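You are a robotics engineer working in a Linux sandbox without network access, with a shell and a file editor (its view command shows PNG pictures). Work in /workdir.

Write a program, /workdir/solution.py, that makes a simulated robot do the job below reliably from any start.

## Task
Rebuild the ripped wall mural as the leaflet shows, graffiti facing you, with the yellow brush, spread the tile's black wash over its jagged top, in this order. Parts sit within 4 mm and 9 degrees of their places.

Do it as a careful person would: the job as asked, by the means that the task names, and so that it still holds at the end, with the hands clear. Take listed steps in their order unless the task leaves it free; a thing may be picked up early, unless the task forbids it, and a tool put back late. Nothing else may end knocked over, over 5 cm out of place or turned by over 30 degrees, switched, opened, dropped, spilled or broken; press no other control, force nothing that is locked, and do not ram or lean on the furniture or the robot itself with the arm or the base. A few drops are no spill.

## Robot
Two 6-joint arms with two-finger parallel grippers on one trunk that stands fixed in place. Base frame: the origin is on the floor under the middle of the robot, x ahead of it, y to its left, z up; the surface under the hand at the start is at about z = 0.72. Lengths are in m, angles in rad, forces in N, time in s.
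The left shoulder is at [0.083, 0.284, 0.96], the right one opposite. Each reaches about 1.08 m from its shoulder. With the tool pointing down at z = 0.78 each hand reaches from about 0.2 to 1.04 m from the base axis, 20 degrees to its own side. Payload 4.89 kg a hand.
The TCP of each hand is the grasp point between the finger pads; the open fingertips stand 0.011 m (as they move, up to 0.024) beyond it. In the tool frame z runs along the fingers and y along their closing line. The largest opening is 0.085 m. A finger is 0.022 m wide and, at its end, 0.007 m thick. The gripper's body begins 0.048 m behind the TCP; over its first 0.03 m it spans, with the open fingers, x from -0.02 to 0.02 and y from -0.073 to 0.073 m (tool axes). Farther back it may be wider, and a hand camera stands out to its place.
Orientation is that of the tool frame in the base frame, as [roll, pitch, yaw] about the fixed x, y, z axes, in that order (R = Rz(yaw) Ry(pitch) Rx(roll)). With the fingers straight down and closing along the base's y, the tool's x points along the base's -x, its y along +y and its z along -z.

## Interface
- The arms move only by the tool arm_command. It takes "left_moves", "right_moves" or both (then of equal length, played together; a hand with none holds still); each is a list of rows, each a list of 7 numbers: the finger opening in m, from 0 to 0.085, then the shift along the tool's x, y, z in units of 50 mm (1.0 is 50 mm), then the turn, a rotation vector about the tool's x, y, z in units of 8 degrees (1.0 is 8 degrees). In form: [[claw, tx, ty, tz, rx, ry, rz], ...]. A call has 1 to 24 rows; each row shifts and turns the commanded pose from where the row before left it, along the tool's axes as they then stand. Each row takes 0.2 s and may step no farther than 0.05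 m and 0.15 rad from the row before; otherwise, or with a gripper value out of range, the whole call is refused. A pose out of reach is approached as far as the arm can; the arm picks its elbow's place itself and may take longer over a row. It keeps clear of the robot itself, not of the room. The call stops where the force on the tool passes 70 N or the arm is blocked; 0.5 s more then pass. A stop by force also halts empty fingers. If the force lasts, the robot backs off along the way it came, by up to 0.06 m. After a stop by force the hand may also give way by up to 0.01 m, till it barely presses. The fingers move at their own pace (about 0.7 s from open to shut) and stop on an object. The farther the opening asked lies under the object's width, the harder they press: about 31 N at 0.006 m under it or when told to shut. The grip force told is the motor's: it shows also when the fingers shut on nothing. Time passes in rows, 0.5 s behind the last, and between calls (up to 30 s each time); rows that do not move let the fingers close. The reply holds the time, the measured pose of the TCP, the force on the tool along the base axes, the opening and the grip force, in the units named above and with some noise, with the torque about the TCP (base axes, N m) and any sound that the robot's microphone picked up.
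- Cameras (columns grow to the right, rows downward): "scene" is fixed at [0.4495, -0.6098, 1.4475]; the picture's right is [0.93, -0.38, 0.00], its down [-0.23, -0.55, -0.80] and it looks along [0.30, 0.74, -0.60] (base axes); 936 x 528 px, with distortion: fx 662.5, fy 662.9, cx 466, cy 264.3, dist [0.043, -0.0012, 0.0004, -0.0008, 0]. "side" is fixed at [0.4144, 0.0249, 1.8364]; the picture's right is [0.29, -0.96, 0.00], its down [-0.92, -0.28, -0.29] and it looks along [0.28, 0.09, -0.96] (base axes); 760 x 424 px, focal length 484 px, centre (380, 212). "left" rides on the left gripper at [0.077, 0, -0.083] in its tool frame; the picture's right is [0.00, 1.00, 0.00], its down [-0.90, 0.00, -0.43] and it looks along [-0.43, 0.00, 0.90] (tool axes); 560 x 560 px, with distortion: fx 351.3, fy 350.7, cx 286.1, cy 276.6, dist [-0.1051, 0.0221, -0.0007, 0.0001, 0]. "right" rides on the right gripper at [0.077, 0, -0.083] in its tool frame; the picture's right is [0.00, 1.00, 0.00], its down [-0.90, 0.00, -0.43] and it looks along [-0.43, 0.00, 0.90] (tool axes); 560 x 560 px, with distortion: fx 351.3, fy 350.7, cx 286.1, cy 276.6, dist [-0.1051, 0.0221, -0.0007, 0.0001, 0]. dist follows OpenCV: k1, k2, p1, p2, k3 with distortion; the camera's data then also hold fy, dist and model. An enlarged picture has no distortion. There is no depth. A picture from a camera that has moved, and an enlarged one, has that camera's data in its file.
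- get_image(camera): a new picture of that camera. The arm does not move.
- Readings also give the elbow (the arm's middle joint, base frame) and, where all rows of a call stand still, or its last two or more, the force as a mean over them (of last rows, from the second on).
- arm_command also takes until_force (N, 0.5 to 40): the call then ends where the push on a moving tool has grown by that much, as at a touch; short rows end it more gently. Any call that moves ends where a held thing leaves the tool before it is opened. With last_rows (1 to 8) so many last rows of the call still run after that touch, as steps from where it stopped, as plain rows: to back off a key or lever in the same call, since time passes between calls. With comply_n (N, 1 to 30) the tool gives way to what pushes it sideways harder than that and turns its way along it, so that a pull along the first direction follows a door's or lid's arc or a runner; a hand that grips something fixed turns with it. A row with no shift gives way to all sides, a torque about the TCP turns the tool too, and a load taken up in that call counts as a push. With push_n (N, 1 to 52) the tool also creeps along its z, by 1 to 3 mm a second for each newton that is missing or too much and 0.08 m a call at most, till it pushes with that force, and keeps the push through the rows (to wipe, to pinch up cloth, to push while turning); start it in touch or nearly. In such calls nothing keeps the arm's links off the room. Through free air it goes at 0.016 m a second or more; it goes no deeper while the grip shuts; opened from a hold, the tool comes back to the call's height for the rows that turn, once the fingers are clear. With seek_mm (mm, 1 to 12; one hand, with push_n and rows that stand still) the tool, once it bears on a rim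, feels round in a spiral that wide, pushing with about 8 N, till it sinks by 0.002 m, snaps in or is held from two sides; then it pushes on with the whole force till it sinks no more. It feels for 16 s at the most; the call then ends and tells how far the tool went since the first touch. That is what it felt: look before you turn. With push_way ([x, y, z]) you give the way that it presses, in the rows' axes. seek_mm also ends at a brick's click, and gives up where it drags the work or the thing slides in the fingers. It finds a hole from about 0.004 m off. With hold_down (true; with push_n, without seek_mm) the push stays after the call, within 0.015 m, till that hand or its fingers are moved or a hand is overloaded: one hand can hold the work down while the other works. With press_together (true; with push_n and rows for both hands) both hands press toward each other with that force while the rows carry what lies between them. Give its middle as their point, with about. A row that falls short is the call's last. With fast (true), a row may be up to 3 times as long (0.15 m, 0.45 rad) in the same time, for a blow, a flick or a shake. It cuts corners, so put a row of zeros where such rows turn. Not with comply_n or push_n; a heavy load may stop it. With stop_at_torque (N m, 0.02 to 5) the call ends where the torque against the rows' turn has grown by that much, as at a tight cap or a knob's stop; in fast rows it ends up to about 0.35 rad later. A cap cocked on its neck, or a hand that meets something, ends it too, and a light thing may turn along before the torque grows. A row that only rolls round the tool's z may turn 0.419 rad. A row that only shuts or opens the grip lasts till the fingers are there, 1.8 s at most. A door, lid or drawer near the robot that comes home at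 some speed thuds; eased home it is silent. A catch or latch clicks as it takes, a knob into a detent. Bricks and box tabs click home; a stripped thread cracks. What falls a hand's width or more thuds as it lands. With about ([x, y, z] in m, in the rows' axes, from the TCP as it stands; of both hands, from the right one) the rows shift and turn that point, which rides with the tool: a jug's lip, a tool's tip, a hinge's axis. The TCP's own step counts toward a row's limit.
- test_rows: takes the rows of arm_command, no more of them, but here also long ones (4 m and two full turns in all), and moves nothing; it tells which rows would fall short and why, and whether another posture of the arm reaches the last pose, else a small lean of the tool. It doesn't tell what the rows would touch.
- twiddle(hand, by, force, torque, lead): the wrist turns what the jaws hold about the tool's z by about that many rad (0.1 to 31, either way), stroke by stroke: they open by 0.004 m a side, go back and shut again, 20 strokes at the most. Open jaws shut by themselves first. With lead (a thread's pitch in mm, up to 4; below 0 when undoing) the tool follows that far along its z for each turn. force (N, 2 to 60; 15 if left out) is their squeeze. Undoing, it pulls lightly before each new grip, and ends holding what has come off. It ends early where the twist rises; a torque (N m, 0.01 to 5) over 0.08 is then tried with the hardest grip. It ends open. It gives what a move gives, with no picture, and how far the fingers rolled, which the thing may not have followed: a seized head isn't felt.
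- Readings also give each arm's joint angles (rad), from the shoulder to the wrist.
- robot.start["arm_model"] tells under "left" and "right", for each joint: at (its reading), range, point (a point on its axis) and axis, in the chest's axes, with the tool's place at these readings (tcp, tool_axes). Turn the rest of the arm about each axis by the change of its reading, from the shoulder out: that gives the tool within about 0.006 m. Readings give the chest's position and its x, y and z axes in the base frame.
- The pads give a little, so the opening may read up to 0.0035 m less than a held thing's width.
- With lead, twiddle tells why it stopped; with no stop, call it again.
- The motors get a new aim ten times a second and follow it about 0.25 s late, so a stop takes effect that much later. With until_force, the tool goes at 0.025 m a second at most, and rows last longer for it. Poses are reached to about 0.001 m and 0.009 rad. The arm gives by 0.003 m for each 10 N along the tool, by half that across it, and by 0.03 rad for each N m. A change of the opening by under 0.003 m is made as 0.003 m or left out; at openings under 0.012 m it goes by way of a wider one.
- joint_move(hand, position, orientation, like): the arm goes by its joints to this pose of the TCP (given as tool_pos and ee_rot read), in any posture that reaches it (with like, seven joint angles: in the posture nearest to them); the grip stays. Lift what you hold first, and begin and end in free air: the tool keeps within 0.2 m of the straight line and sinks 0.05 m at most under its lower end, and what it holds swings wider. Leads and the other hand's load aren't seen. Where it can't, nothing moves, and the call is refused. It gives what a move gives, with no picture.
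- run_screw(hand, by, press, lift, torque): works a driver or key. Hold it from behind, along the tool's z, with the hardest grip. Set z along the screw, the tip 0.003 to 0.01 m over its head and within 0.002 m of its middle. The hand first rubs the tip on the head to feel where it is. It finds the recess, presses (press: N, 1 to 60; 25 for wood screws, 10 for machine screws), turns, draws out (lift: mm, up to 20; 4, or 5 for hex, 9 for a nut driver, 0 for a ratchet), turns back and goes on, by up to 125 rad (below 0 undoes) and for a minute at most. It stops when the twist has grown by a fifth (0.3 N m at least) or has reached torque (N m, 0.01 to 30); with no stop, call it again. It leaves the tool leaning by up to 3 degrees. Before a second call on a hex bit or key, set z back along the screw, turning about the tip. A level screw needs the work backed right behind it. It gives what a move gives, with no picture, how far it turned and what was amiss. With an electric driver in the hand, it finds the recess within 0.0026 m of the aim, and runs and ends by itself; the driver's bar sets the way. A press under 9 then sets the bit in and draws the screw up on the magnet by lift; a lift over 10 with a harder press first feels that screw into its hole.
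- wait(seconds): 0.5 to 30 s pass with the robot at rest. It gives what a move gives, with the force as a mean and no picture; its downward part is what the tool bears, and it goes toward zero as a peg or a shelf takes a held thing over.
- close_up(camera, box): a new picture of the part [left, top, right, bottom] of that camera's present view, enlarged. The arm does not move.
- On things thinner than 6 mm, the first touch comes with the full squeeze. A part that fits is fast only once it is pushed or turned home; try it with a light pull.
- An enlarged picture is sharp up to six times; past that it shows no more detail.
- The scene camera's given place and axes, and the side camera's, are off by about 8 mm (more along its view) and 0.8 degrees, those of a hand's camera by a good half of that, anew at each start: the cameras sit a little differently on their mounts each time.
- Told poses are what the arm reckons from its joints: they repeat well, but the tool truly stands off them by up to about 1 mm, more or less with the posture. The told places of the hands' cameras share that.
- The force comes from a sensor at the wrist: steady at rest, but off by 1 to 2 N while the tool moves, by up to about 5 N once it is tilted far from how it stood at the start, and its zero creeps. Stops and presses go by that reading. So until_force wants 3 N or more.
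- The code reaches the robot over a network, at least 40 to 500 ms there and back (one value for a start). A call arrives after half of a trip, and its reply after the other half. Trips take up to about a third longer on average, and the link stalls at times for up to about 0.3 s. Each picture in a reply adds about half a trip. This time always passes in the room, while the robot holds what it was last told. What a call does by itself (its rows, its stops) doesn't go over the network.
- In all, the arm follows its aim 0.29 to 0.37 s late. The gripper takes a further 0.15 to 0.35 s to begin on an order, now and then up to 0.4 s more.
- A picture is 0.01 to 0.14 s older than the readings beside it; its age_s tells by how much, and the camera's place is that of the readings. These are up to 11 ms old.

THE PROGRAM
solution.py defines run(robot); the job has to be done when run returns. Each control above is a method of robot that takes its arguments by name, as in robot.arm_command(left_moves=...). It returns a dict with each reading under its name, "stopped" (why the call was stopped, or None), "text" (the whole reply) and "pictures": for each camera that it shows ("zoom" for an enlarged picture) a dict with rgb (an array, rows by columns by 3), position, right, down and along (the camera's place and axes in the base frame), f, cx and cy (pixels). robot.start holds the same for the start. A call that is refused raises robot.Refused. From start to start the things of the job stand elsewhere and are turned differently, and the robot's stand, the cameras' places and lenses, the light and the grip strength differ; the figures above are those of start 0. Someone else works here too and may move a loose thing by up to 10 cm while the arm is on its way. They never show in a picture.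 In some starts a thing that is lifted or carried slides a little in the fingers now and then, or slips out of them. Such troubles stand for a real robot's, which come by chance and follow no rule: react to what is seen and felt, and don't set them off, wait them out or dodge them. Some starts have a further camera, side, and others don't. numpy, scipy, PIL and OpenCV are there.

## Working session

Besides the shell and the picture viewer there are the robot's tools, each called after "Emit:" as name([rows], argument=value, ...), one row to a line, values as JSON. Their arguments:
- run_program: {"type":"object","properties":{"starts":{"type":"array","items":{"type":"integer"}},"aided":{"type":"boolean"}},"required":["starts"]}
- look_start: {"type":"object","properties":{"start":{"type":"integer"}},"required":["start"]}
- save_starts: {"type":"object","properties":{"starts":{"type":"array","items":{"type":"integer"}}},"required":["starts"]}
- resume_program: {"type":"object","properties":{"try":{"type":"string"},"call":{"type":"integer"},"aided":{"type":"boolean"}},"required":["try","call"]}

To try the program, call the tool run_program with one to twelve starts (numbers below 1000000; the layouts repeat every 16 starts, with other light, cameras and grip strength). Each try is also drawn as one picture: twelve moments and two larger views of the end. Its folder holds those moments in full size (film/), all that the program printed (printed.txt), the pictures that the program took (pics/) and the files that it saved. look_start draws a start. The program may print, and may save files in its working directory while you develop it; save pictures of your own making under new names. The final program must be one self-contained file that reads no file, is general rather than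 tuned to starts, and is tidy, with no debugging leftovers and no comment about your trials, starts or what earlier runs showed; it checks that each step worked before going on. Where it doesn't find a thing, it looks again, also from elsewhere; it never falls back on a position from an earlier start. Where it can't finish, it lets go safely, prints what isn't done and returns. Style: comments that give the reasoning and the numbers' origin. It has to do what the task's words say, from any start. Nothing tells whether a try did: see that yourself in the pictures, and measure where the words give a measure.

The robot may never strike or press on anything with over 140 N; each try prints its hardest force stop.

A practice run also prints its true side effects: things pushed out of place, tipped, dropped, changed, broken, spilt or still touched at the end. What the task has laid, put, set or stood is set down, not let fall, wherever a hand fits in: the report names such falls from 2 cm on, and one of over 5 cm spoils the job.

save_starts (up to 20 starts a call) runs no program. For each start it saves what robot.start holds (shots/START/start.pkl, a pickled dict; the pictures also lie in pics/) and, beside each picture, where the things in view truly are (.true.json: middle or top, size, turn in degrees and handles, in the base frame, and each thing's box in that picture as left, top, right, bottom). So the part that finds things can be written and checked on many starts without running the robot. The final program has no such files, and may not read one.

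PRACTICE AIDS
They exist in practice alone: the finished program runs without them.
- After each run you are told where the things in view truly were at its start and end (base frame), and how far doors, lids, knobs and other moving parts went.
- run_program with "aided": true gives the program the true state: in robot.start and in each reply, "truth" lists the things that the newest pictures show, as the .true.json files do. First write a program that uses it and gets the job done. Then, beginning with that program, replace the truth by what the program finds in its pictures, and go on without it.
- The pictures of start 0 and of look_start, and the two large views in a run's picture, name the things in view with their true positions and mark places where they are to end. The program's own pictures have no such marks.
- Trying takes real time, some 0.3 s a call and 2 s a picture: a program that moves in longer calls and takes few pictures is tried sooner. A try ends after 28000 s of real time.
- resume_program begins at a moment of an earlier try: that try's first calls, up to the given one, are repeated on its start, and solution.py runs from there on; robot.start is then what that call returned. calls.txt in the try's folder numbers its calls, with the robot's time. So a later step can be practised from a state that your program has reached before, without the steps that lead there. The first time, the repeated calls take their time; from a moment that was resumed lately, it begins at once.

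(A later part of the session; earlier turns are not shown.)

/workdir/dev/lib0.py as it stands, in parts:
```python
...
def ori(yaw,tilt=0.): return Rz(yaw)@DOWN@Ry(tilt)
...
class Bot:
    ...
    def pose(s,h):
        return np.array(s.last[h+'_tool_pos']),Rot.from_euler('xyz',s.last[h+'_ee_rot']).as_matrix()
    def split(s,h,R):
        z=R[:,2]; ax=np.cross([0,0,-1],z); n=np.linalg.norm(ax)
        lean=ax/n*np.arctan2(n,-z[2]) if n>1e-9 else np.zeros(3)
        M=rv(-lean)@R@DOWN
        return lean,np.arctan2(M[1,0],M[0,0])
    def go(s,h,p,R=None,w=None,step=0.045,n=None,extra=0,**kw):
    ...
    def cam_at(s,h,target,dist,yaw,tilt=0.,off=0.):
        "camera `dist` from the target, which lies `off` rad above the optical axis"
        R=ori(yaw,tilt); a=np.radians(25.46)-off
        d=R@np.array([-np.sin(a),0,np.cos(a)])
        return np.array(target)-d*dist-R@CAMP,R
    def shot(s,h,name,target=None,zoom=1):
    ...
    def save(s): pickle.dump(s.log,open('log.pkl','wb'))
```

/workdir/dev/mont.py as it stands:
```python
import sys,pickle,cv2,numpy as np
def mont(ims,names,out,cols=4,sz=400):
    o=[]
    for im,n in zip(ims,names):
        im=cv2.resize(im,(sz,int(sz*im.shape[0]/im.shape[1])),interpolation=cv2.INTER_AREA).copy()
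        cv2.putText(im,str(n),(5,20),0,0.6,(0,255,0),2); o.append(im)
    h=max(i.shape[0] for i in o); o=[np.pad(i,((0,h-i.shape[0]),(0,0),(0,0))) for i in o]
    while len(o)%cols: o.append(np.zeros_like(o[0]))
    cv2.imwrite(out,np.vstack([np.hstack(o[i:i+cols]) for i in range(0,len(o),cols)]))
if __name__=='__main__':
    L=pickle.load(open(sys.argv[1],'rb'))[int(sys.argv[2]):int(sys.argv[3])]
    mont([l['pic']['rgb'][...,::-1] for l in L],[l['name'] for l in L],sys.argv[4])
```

View /workdir/pics/a.png

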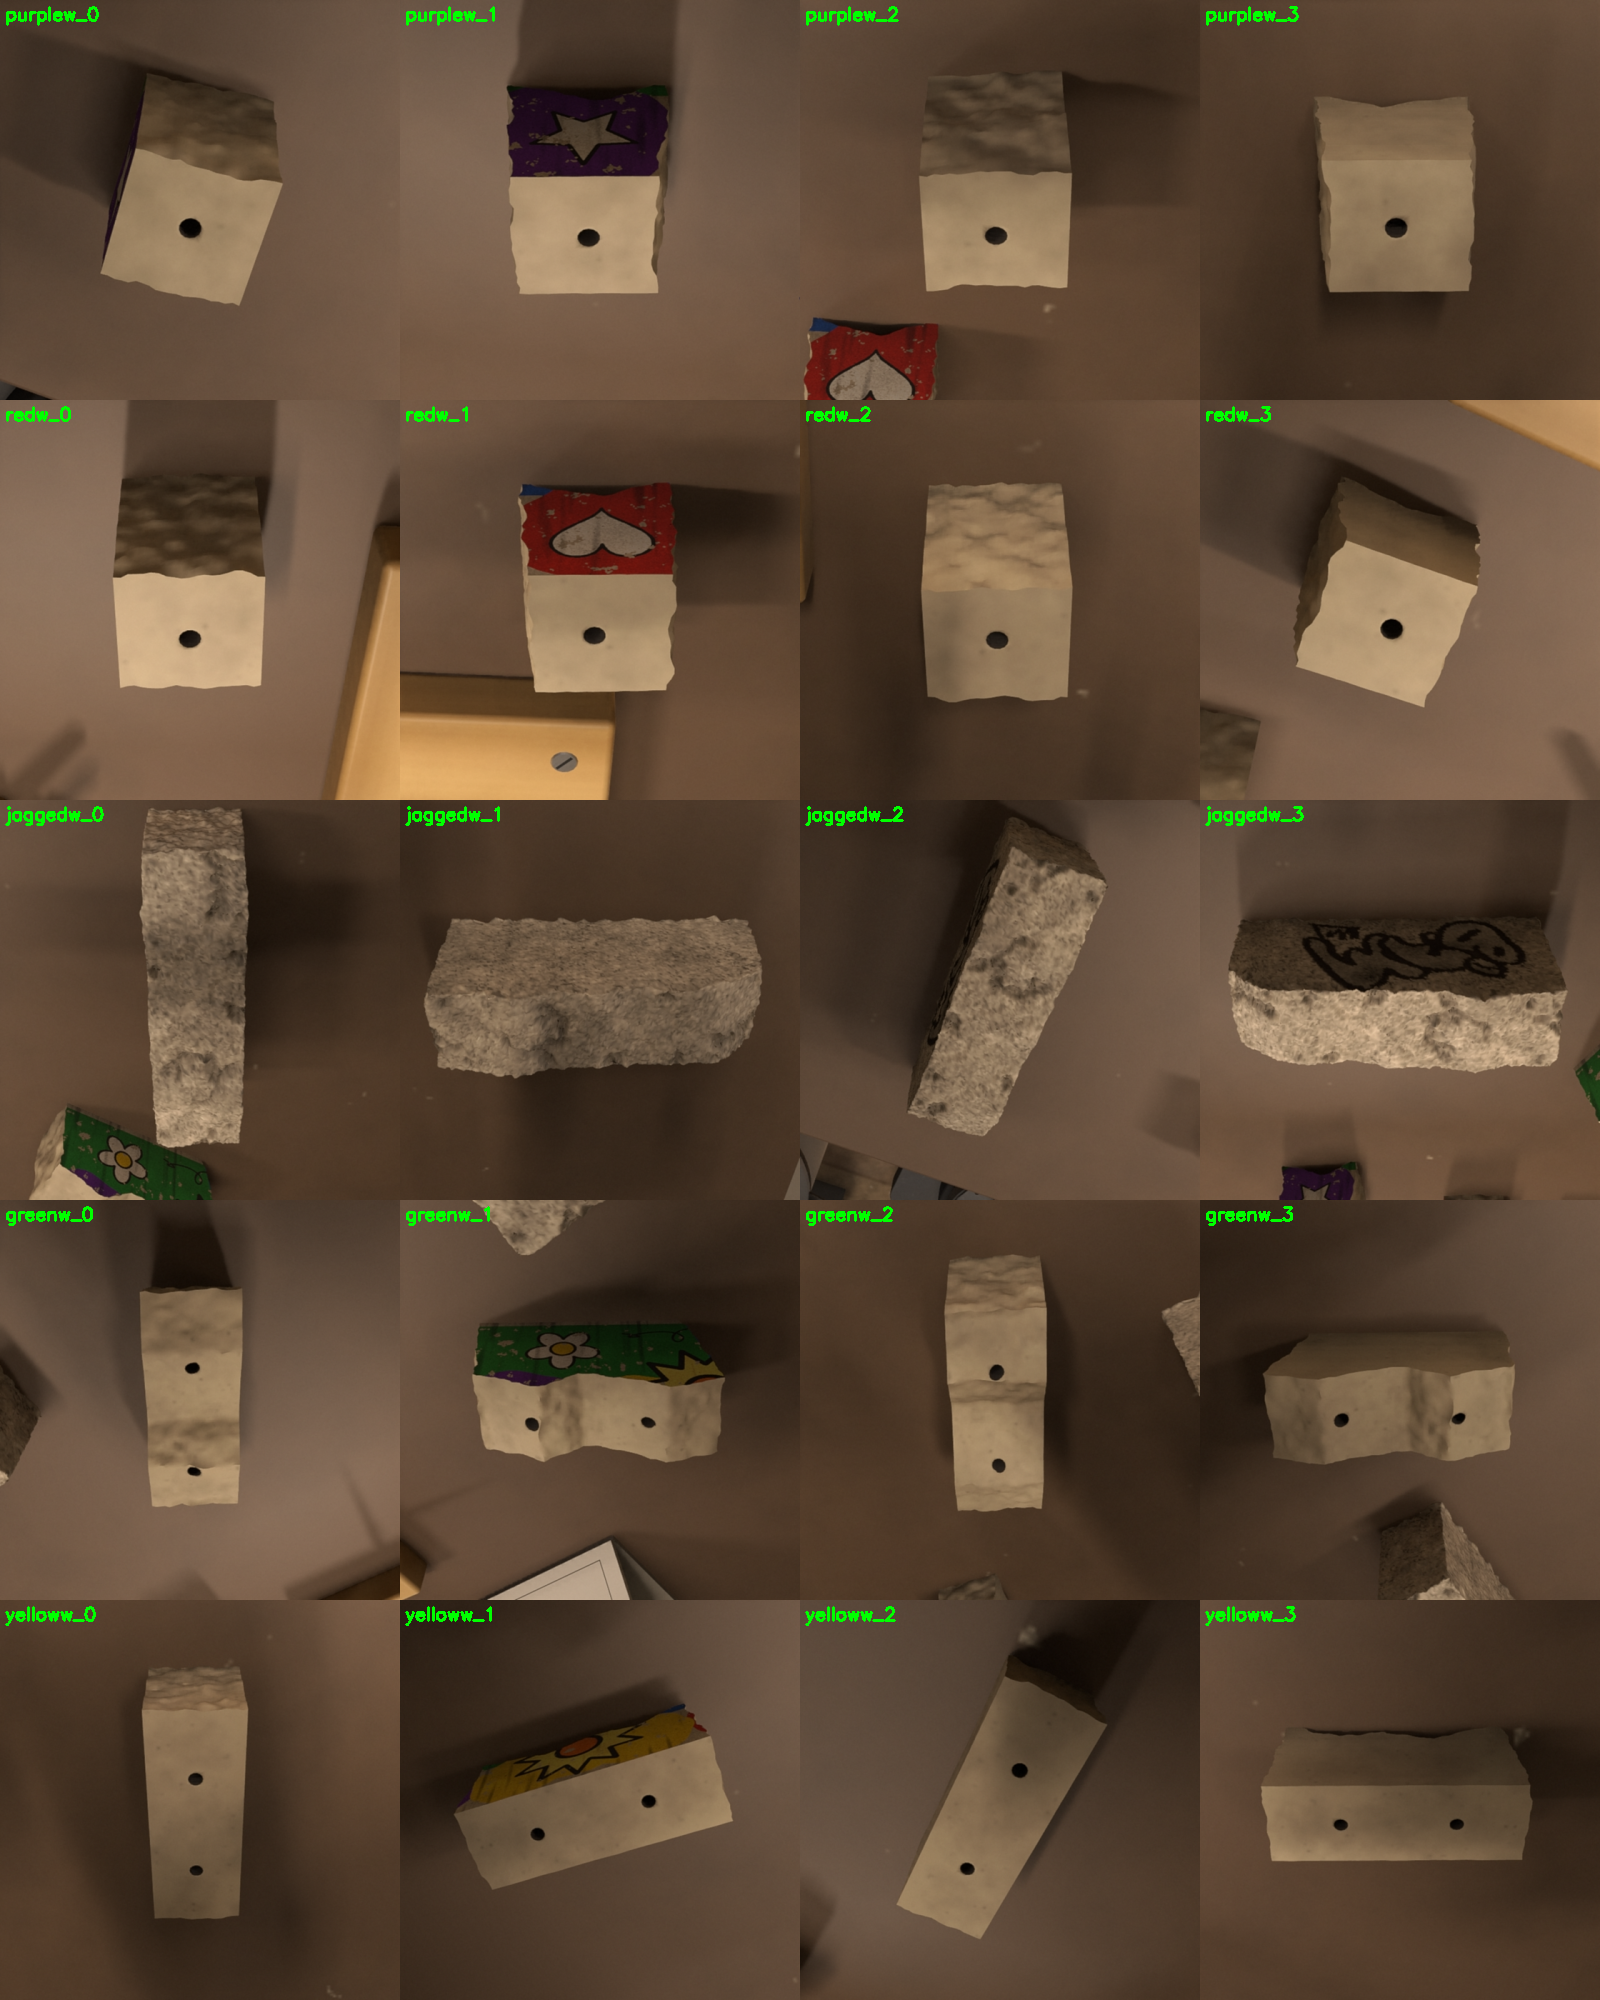

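View /workdir/pics/b.png

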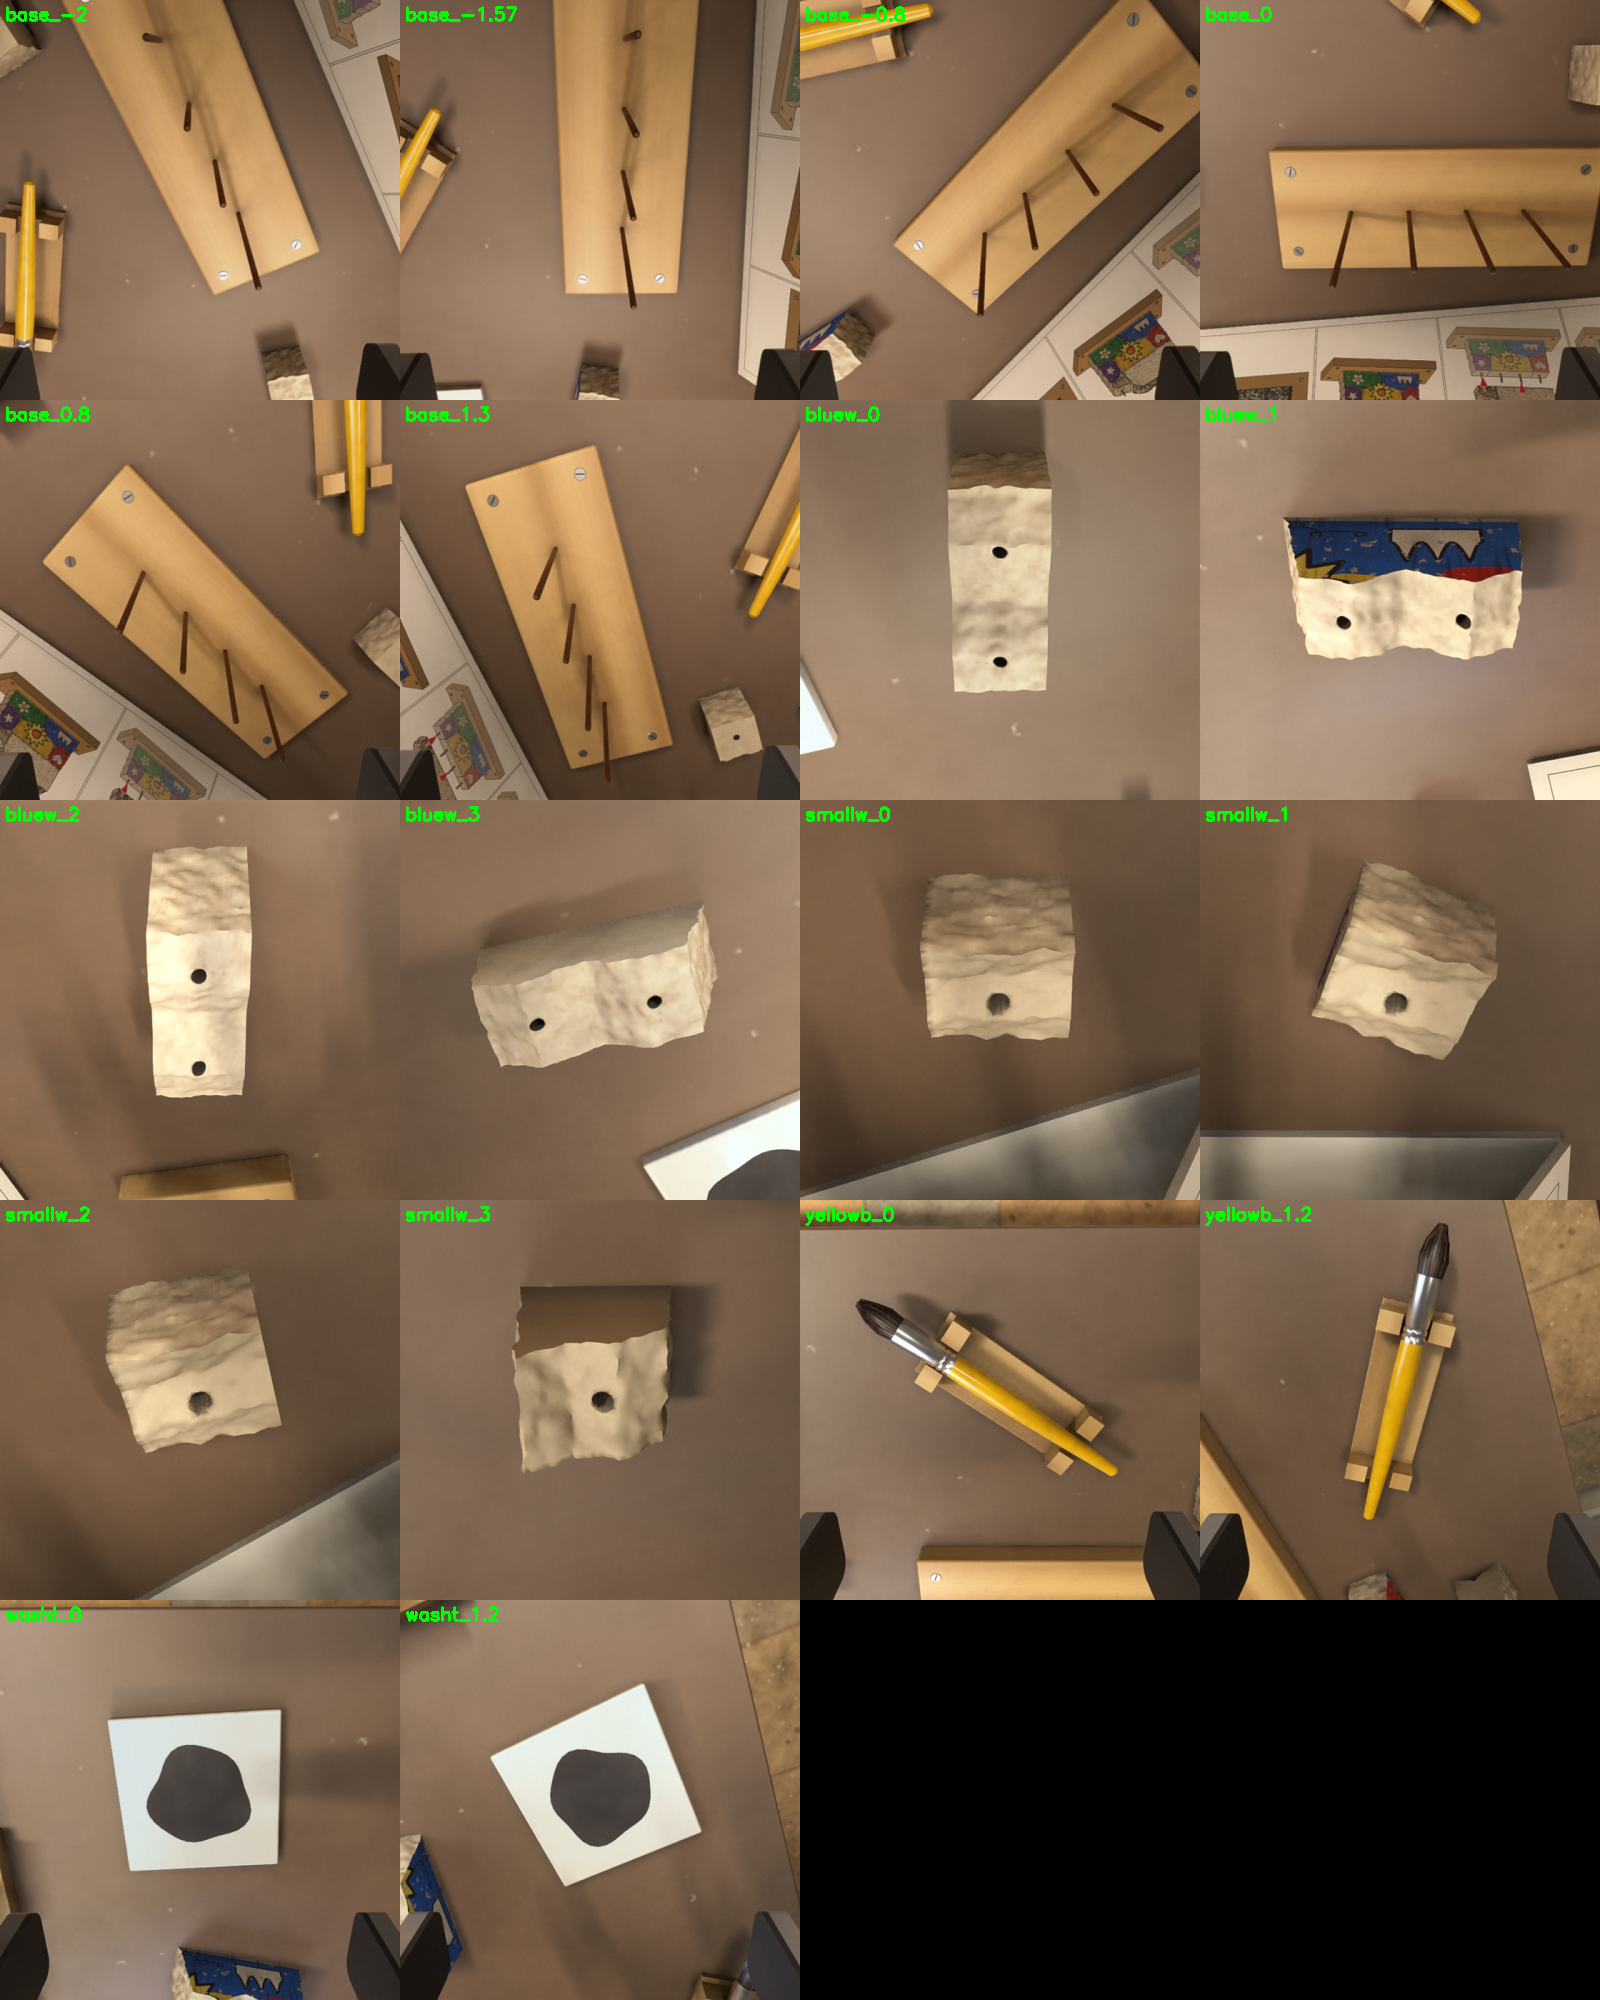

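```bash
cd /workdir; grep -a blocked runs/003_start0/printed.txt; cat > dev/ba1.py <<'E'
import pickle,cv2,numpy as np
from scipy.optimize import least_squares
from scipy.spatial.transform import Rotation as Rot
L=pickle.load(open('runs/003_start0/log.pkl','rb'))
D={l['name']:l for l in L}
def blobs(rgb,rmin,rmax):
    g=cv2.GaussianBlur(rgb.astype(np.float32).mean(2),(0,0),1)
    k=int(rmax*3)|1
    bg=cv2.morphologyEx(g,cv2.MORPH_CLOSE,cv2.getStructuringElement(cv2.MORPH_ELLIPSE,(k,k)))
    m=(g<0.62*bg).astype(np.uint8)
    out=[]
    for c in cv2.findContours(m,cv2.RETR_EXTERNAL,cv2.CHAIN_APPROX_NONE)[0]:
        if len(c)<10: continue
        (x,y),(a,b),an=cv2.fitEllipse(c); A=cv2.contourArea(c)
        if 2*rmin<b<2*rmax and a>0.5*b and abs(A/(np.pi*a*b/4)-1)<0.08 and bg[int(np.clip(y,0,559)),int(np.clip(x,0,559))]>60: out.append((x,y,a+1,b+1))
    return out
def ray(p,u):
    return p['along']+p['right']*(u[0]-p['cx'])/p['f']+p['down']*(u[1]-p['cy'])/p['f']
T={'purplew':(0.641,0.205,-171,.762),'redw':(.727,.179,-86,.762),'greenw':(.799,.329,-120,.762),'yelloww':(.891,.487,83,.762),'bluew':(.794,-.175,-102,.76),'smallw':(.977,-.193,72,.745)}
obs={'left':[],'right':[]}
for l in L:
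    n=l['name'].split('_')[0]
    if n not in T: continue
    p=l['pic']; t=T[n]
    for b in blobs(p['rgb'],6,20):
        d=ray(p,b); X=p['position']+d*(t[3]-p['position'][2])/d[2]
        q=Rot.from_euler('z',-t[2],degrees=True).apply(X-[t[0],t[1],0])
        if abs(q[1])<0.01 and abs(q[0])<0.04:
            key=n+('' if n in('purplew','redw','smallw') else '+' if q[0]>0 else '-')
            obs[l['hand']].append((key,p,b)); print(l['name'],key,np.round(q*1000,1),'dia',round(b[3]/p['f']*((X-p['position'])@p['along'])*1000,2))
for h,o in obs.items():
    keys=sorted({k for k,_,_ in o})
    def res(x):
        r=[]
        for k,p,b in o:
            R=np.array([p['right'],p['down'],p['along']]).T
            c=Rot.from_rotvec(x[3:6]).inv().apply(R.T@(x[7+3*keys.index(k):][:3]-p['position'])-x[:3])
            r+=list((c[:2]/c[2]*(1+x[6])-(np.array(b[:2])-[p['cx'],p['cy']])/p['f'])*c[2]*1000)
        return np.r_[r,x[:3]/0.005*0.1,x[3:6]/0.008*0.1,x[6]/0.0001*0.1]
    x0=np.r_[np.zeros(7),np.ravel([[T[k.strip('+-')][0],T[k.strip('+-')][1],.76] for k in keys])]
    s=least_squares(res,x0,x_scale=0.001)
    print(h,np.round(s.x[:3]*1000,2),np.round(np.degrees(s.x[3:6]),3),s.x[6]); print(np.round(s.fun[:-7],2))
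    for i,k in enumerate(keys):
        t=T[k.strip('+-')]; X=s.x[7+3*i:][:3]
        print(k,np.round(X,4),np.round(Rot.from_euler('z',-t[2],degrees=True).apply(X-[t[0],t[1],0.72])*1000,1))
E
python3 dev/ba1.py
```

```text
go left [0.897  0.5356 0.8681] err mm [  4.2 -32.8   1.5] rot [0.0335 0.0694 0.4521] F [-0.8, -0.3, 0.8] w 0.0852 stopped in row 8 (left hand): the arm was blocked (forearm on something outside); the commanded pose is now the measured one t 85.8
purplew_0 purplew [ -2.6  -2.3 762. ] dia 5.03
purplew_1 purplew [  2.1  -3.2 762. ] dia 4.97
purplew_2 purplew [  3.6   1.9 762. ] dia 5.03
purplew_3 purplew [ -1.9   3.2 762. ] dia 5.01
redw_0 redw [ -3.1  -1.7 762. ] dia 5.01
redw_1 redw [  2.4  -3.4 762. ] dia 5.05
redw_2 redw [  3.8   1.9 762. ] dia 5.0
redw_3 redw [ -2.    2.3 762. ] dia 5.04
greenw_0 greenw+ [ 20.5  -1.1 762. ] dia 5.25
greenw_0 greenw- [-20.2  -1.5 762. ] dia 5.15
greenw_1 greenw+ [ 2.43e+01 -7.00e-01  7.62e+02] dia 5.41
greenw_1 greenw- [-16.4  -1.5 762. ] dia 5.29
greenw_2 greenw- [-17.6   1.6 762. ] dia 5.5
greenw_2 greenw+ [ 23.6   2.2 762. ] dia 5.58
greenw_3 greenw+ [ 20.4   2.2 762. ] dia 5.22
greenw_3 greenw- [-20.5   1.3 762. ] dia 5.57
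yelloww_0 yelloww+ [ 17.5  -2.9 762. ] dia 4.87
yelloww_0 yelloww- [-22.9  -2.7 762. ] dia 4.91
yelloww_1 yelloww+ [ 21.9  -3.8 762. ] dia 5.06
yelloww_1 yelloww- [-18.6  -4.  762. ] dia 5.12
yelloww_2 yelloww- [-19.    1.5 762. ] dia 5.03
yelloww_2 yelloww+ [ 21.4   1.4 762. ] dia 5.07
yelloww_3 yelloww- [-21.6   2.6 762. ] dia 5.07
yelloww_3 yelloww+ [ 18.7   2.8 762. ] dia 4.92
bluew_0 bluew+ [ 1.69e+01 -2.00e-01  7.60e+02] dia 5.3
bluew_0 bluew- [-2.55e+01 -3.00e-01  7.60e+02] dia 5.24
bluew_1 bluew+ [ 20.2  -1.9 760. ] dia 5.48
bluew_1 bluew- [-21.9  -2.6 760. ] dia 6.16
bluew_2 bluew- [-19.    0.8 760. ] dia 5.8
bluew_2 bluew+ [2.2e+01 7.0e-01 7.6e+02] dia 5.37
bluew_3 bluew- [-22.1   3.8 760. ] dia 5.83
bluew_3 bluew+ [ 19.8   3.  760. ] dia 5.51
smallw_0 smallw [ -5.7  -1.  745. ] dia 5.5
smallw_1 smallw [ -4.2  -3.1 745. ] dia 5.45
smallw_2 smallw [-5.00e+00  1.00e-01  7.45e+02] dia 5.45
smallw_3 smallw [4.00e-01 6.00e+00 7.45e+02] dia 5.43
left [-0.22  2.63 -8.5 ] [0.014 0.546 0.464] -1.2346810237426043e-06
[-0.14  0.15  0.24 -0.11 -0.11  0.05  0.11 -0.08 -0.02  0.15  0.02  0.02
 -0.07 -0.16 -0.23 -0.02 -0.28  0.15 -0.39  0.12  0.18  0.03  0.31  0.14
 -0.31 -0.23 -0.21 -0.11 -0.03 -0.04  0.03  0.02  0.28 -0.09  0.23 -0.07
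  0.07 -0.13  0.07 -0.11  0.03 -0.04  0.04 -0.07  0.1   0.18  0.09  0.24]
greenw+ [0.7879 0.3089 0.7649] [23.   0.4 44.9]
greenw- [0.8085 0.3456 0.7652] [-19.1  -0.   45.2]
purplew [0.641  0.2048 0.7622] [ 0.1  0.2 42.2]
redw [0.7271 0.1785 0.7623] [ 0.5  0.  42.3]
yelloww+ [0.8945 0.5084 0.7627] [21.6 -0.8 42.7]
yelloww- [0.8891 0.4667 0.7625] [-20.4  -0.6  42.5]
right [ 0.57  2.11 -1.71] [-0.547  0.003  0.201] -3.99843612253963e-07
[-0.06  0.    0.08 -0.04 -0.02 -0.05 -0.1  -0.1  -0.07  0.05 -0.07  0.08
 -0.01  0.1   0.04 -0.04 -0.04  0.18  0.18 -0.16 -0.05 -0.08  0.12  0.06]
bluew+ [ 0.7901 -0.1943  0.7641] [19.7  0.2 44.1]
bluew- [ 0.7991 -0.1532  0.7631] [-22.4   0.4  43.1]
smallw [ 0.9778 -0.1922  0.7434] [ 1.  -0.5 23.4]
```

```bash
cd /workdir; cat > dev/ba2.py <<'E'
import pickle,cv2,numpy as np
from scipy.optimize import least_squares
from scipy.spatial.transform import Rotation as Rot
L=pickle.load(open('runs/003_start0/log.pkl','rb'))
D={l['name']:l for l in L}
cal=np.r_[np.array([-0.22,2.63,-8.5])/1000,np.radians([0.014,0.546,0.464])]
def cam(p):
    R=np.array([p['right'],p['down'],p['along']]).T
    return p['position']+R@cal[:3],R@Rot.from_rotvec(cal[3:]).as_matrix()
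def tri(ob):
    A=np.zeros((3,3));b=np.zeros(3)
    for n,u in ob:
        p=D[n]['pic'];c,R=cam(p);d=R@[(u[0]*1.4-p['cx'])/p['f'],(u[1]*1.4-p['cy'])/p['f'],1];d/=np.linalg.norm(d)
        M=np.eye(3)-np.outer(d,d);A+=M;b+=M@c
    return np.linalg.solve(A,b)
N=['base_-1.57','base_0','base_0.8','base_1.3']
tips=[[(237,34),(368,264),(282,358),(208,379)],[(236,134),(293,270),(236,321),(188,328)],[(233,218),(212,270),(183,271),(166,261)],[(233,305),(134,285),(120,231),(137,198)]]
feet=[[(224,38),(323,211),(263,286),(204,303)],[(224,108),(266,211),(225,251),(189,257)],[(223,171),(209,212),(186,213),(173,205)],[(222,228),(151,212),(143,173),(155,148)]]
for t,f in zip(tips,feet): print(np.round(tri(zip(N,t)),4),np.round(tri(zip(N,f)),4))
scr=[[(182,279),(90,172),(128,97),(180,74)],[(259,279),(98,251),(70,162),(93,101)]]
for t in scr: print(np.round(tri(zip(N,t)),4))
print(tri(zip(N[1:],[(385,170),(324,295),(253,336)])),tri(zip(N[2:],[(267,340),(183,353)])))
for c in [[(165,293),(70,152),(127,65),(195,46)],[(277,293),(83,268),(43,161),(66,87)]]: print('corner',np.round(tri(zip(N,c)),4))
im=D['base_0']['pic']['rgb'][...,::-1]
cv2.imwrite('pics/a.png',cv2.resize(im[260:420,160:560],None,fx=3.5,fy=3.5,interpolation=cv2.INTER_CUBIC))
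print(D['base_0']['pic']['f'],im[340,285:305,2])
E
python3 dev/ba2.py
```

```text
[0.8201 0.1335 0.8374] [0.82   0.1336 0.7408]
[0.8203 0.0913 0.8436] [0.8207 0.0919 0.7392]
[0.8203 0.0488 0.8417] [0.8208 0.0498 0.7386]
[0.8205 0.0077 0.8588] [0.8209 0.0074 0.7388]
[ 0.7905 -0.0335  0.7412]
[ 0.8501 -0.0333  0.7422]
[0.78988228 0.17298699 0.74304848] [0.84956067 0.17279721 0.74326515]
corner [ 0.7768 -0.0466  0.7392]
corner [ 0.8646 -0.0466  0.74  ]
669.9 [191 190 190 190 192 194 186 127  74  67  65  64  62  58  85 148 191 188
 186 185]
```

View /workdir/pics/a.png

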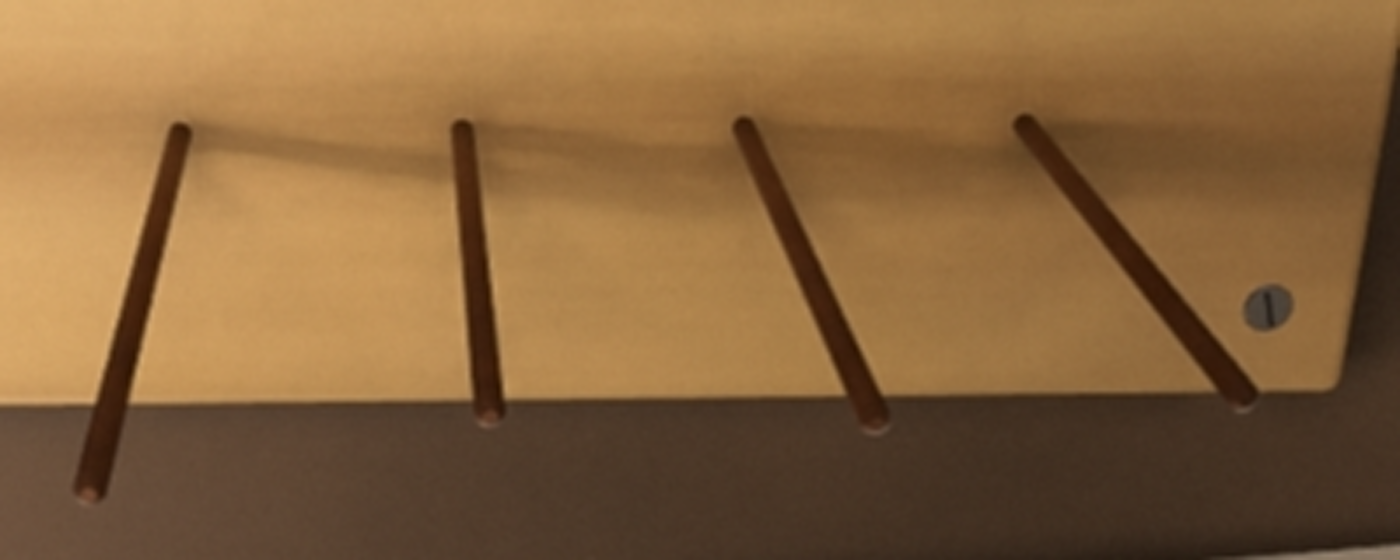

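```bash
cd /workdir; cat > dev/ex2.py <<'E'
def run(robot):
    b=Bot(robot)
    T={t['name'].split()[0]+t['name'].split()[1][0]:t for t in robot.start['truth']}
    b.go('right',[0.5,-0.45,1.05],ori(0))
    # leaflet
    p,R=b.cam_at('left',[1.0,0.07,0.85],0.36,0,np.radians(-35),0.15)
    b.go('left',p,R); b.shot('left','leaf')
    for i,(y,x,z) in enumerate([(0.12,0.97,0.78),(0.02,0.97,0.78),(-0.08,0.97,0.78),(0.1,1.0,0.83),(-0.08,1.06,0.92)]):
        b.shot('left',f'leaf{i}',[x,y,z],3.5)
    b.go('left',[0.6,0.3,1.0],ori(0))
    # observer
    H=np.array([0.68,0.15,0.97])
    po,Ro=b.cam_at('right',H,0.33,np.radians(45),np.radians(-55),0.16)
    b.go('right',po,Ro)
    for n in ['jaggedw','purplew','redw','greenw']:
        t=T[n]; c=np.array(t['centre']); yaw=np.radians(t['yaw'])
        flip=abs(yaw)>np.pi/2
        if flip: yaw=(yaw+2*np.pi)%(2*np.pi)-np.pi
        g=np.array([c[0],c[1],t['foot_top_z'][1]+0.004])
        b.go('left',g+[0,0,0.2],w=0.06); b.go('left',g+[0,0,0.06],ori(yaw)); b.go('left',g,ori(yaw),step=0.02)
        b.shot('left',n+'_pre')
        b.go('left',g,ori(yaw),w=0.0,extra=4)
        b.go('left',g+[0,0,0.2],ori(yaw),step=0.03,extra=3); print(b.last['text'])
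        b.shot('left',n+'_held')
        hp=H+[0,0,g[2]-c[2]]
        for y in (-45,135):
            b.go('left',hp,ori(np.radians(y))); b.shot('right',f'{n}_{y}',H,3.5 if t['size'][0]>0.05 else 6)
        b.go('left',hp,ori(np.radians(45),np.radians(40))); b.shot('right',f'{n}_under',H,3.5 if t['size'][0]>0.05 else 5)
        b.go('left',hp,ori(np.radians(0)))
        b.go('left',g+[0,0,0.2],ori(yaw)); b.go('left',g+[0,0,0.01],ori(yaw)); b.go('left',g-[0,0,0.003],ori(yaw),until_force=4)
        b.go('left',b.pose('left')[0],ori(yaw),w=0.06,extra=3); b.go('left',g+[0,0,0.2],ori(yaw))
    b.save()
E
cat dev/lib0.py dev/ex2.py > solution.py
```

```text
(no output)
```

Emit:
run_program(starts=[0], aided=true)

```text
start 0: the program ran to its end; ended at 153 s after 86 calls; force stops 0; side effects: none; picture: runs/004_start0/film.png
truly, at the start (base frame, m): blue wall piece middle [0.794, -0.175, 0.743], turned -102.0 degrees; green wall piece middle [0.799, 0.329, 0.744], turned -120.0 degrees; red wall piece middle [0.727, 0.179, 0.741], turned -86.0 degrees; purple wall piece middle [0.641, 0.205, 0.741], turned -171.0 degrees; yellow wall piece middle [0.891, 0.487, 0.741], turned 83.0 degrees; small wall piece middle [0.977, -0.193, 0.736], turned 72.0 degrees; jagged wall top middle [0.67, 0.357, 0.748], turned 4.0 degrees; yellow brush middle [0.642, 0.015, 0.744], turned -125.0 degrees; wash tile middle [0.65, -0.2, 0.724], turned -87.0 degrees; brush rest middle [0.648, 0.023, 0.732], turned -125.0 degrees; mould plate middle [0.71, -0.342, 0.75], turned -90.0 degrees; mould plate middle [0.71, -0.386, 0.75], turned -90.0 degrees
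truly, at the end (base frame, m): blue wall piece middle [0.794, -0.175, 0.743], turned -102.0 degrees; green wall piece middle [0.799, 0.329, 0.744], turned -120.0 degrees; red wall piece middle [0.728, 0.18, 0.741], turned -86.0 degrees; purple wall piece middle [0.641, 0.204, 0.741], turned -171.0 degrees; yellow wall piece middle [0.891, 0.487, 0.741], turned 83.0 degrees; small wall piece middle [0.977, -0.193, 0.736], turned 72.0 degrees; jagged wall top middle [0.671, 0.357, 0.748], turned 4.0 degrees; yellow brush middle [0.642, 0.015, 0.744], turned -125.0 degrees; leaflet middle [1.007, 0.081, 0.853], turned -85.0 degrees; brush rest middle [0.648, 0.023, 0.732], turned -125.0 degrees; wash tile middle [0.65, -0.2, 0.724], turned -87.0 degrees
  0.  -0.3] rot [-0.0002 -0.0004  0.0084] F [-0.3, -0.1, 1.0] w 0.0605  t 121.0
go left [0.799 0.329 0.772] err mm [0.5 0.1 0.2] rot [0.0002 0.0004 0.0004] F [0.4, 0.1, 1.0] w 0.0605  t 122.3
go left [0.799 0.329 0.772] err mm [0.4 0.1 0. ] rot [0.0002 0.0004 0.0004] F [0.0, -0.1, 1.1] w 0.0341  t 124.7
go left [0.799 0.329 0.972] err mm [-0.2  0.4 -0.2] rot [ 0.0019 -0.0006  0.0004] F [-0.1, -0.5, 0.0] w 0.0341  t 127.5
t: 127.5
left_tool_pos: [0.7988, 0.3294, 0.9718]
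left_ee_rot: [-3.142, 0.002, -2.094]
left_contact_force: [-0.1, -0.5, 0.0]
left_mean force: [-0.28, -0.22, 0.21]
left_torque: [0.06, -0.01, -0.01]
left_gripper_width: 0.0341
left_grip_force: 30.8
left_joint angles: [-0.059, 0.63, 0.0, 1.171, 1.801, 1.571, 0.988]
left_elbow: [0.31, 0.428, 1.303]
right_tool_pos: [0.5377, 0.0079, 1.0909]
right_ee_rot: [-3.14, 0.96, -2.355]
right_contact_force: [0.3, 0.7, -2.1]
right_mean force: [0.29, 0.78, -2.31]
right_torque: [0.03, -0.09, -0.1]
right_gripper_width: 0.0852
right_grip_force: 0.0
right_joint angles: [0.4, 0.11, 0.0, 2.094, 3.129, 1.258, -0.23]
right_elbow: [0.1, -0.395, 1.3821]
left joints allow a turn about the tool's z of: [4.014, -1.92]
chest position: [0.0002, -0.0, 0.96]
chest axes: [[1.0, 0.0, 0.0], [0.0, 1.0, 0.0], [0.0, 0.0, 1.0]]
go left [0.68  0.15  0.998] err mm [-0.6 -0.1 -0.1] rot [-0.0068 -0.0003 -0.0022] F [0.2, 0.7, 0.7] w 0.0341  t 131.2
go left [0.68  0.15  0.998] err mm [-0.3 -0.1  0. ] rot [ 0.0025  0.0003 -0.0016] F [-0.3, -0.2, 0.1] w 0.0341  t 136.6
go left [0.68  0.15  0.998] err mm [-0.4 -0.4 -0.4] rot [ 0.0035  0.0004 -0.0001] F [-1.9, -0.2, 1.5] w 0.0341  t 140.9
go left [0.68  0.15  0.998] err mm [ 0.1 -0.4  0.9] rot [0.0016 0.     0.0036] F [-0.2, -0.1, 0.4] w 0.0341  t 143.9
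go left [0.799 0.329 0.972] err mm [-0.6  0.3 -0.9] rot [-0.004  -0.003  -0.0016] F [0.1, -0.4, 0.4] w 0.0341  t 146.3
go left [0.799 0.329 0.782] err mm [0.7 0.3 0.7] rot [-0.0023 -0.004  -0.0016] F [-0.2, 0.3, 0.5] w 0.0341  t 148.0
go left [0.799 0.329 0.769] err mm [-0.1  0.1  2.8] rot [ 0.0001  0.0041 -0.0016] F [0.2, -0.8, 1.4] w 0.0341 stopped in row 1 (left hand): the force on the tool changed by as much as was asked; the commanded pose now lies on the row's line, as far along as the tool got t 149.6
go left [0.7989 0.3291 0.7718] err mm [0.  0.1 0. ] rot [ 0.0001  0.0041 -0.0016] F [-0.3, -0.4, 1.4] w 0.0605  t 151.1
go left [0.799 0.329 0.972] err mm [-0.6 -0.6 -0.6] rot [ 0.0009 -0.0024  0.0034] F [-0.1, -0.1, 0.4] w 0.0605  t 152.9
```

```bash
cd /workdir; grep -a -E "stopped|left_mean" runs/004_start0/printed.txt | cut -c1-200; python3 - <<'E'
import sys; sys.path.insert(0,'dev')
from mont import *
L=pickle.load(open('runs/004_start0/log.pkl','rb'))
for l in L[:6]: l['pic']['rgb']=l['pic']['rgb'][::-1,::-1]
mont([l['pic']['rgb'][...,::-1] for l in L[:6]],[l['name'] for l in L[:6]],'pics/a.png',3,560)
mont([l['pic']['rgb'][...,::-1] for l in L[6:]],[l['name'] for l in L[6:]],'pics/b.png',5,380)
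E
```

```text
left_mean force: [-0.61, -0.44, -0.07]
go left [0.67  0.357 0.777] err mm [ 0.6 -0.1  2.9] rot [0.0036 0.0003 0.0018] F [-0.8, -0.5, 1.0] w 0.0341 stopped in row 1 (left hand): the force on the tool changed by as much as was asked; the com
left_mean force: [-0.6, -0.36, -0.06]
go left [0.641 0.205 0.763] err mm [-0.2 -0.2  3. ] rot [-0.0006 -0.0001 -0.0015] F [-0.6, -0.1, 1.2] w 0.0341 stopped in row 1 (left hand): the force on the tool changed by as much as was asked; the 
left_mean force: [-0.55, -0.23, 0.14]
go left [0.727 0.179 0.763] err mm [0.6 0.2 2.7] rot [-0.0001  0.0016  0.0054] F [-0.3, -0.2, 1.9] w 0.0341 stopped in row 1 (left hand): the force on the tool changed by as much as was asked; the com
left_mean force: [-0.28, -0.22, 0.21]
go left [0.799 0.329 0.769] err mm [-0.1  0.1  2.8] rot [ 0.0001  0.0041 -0.0016] F [0.2, -0.8, 1.4] w 0.0341 stopped in row 1 (left hand): the force on the tool changed by as much as was asked; the c
```

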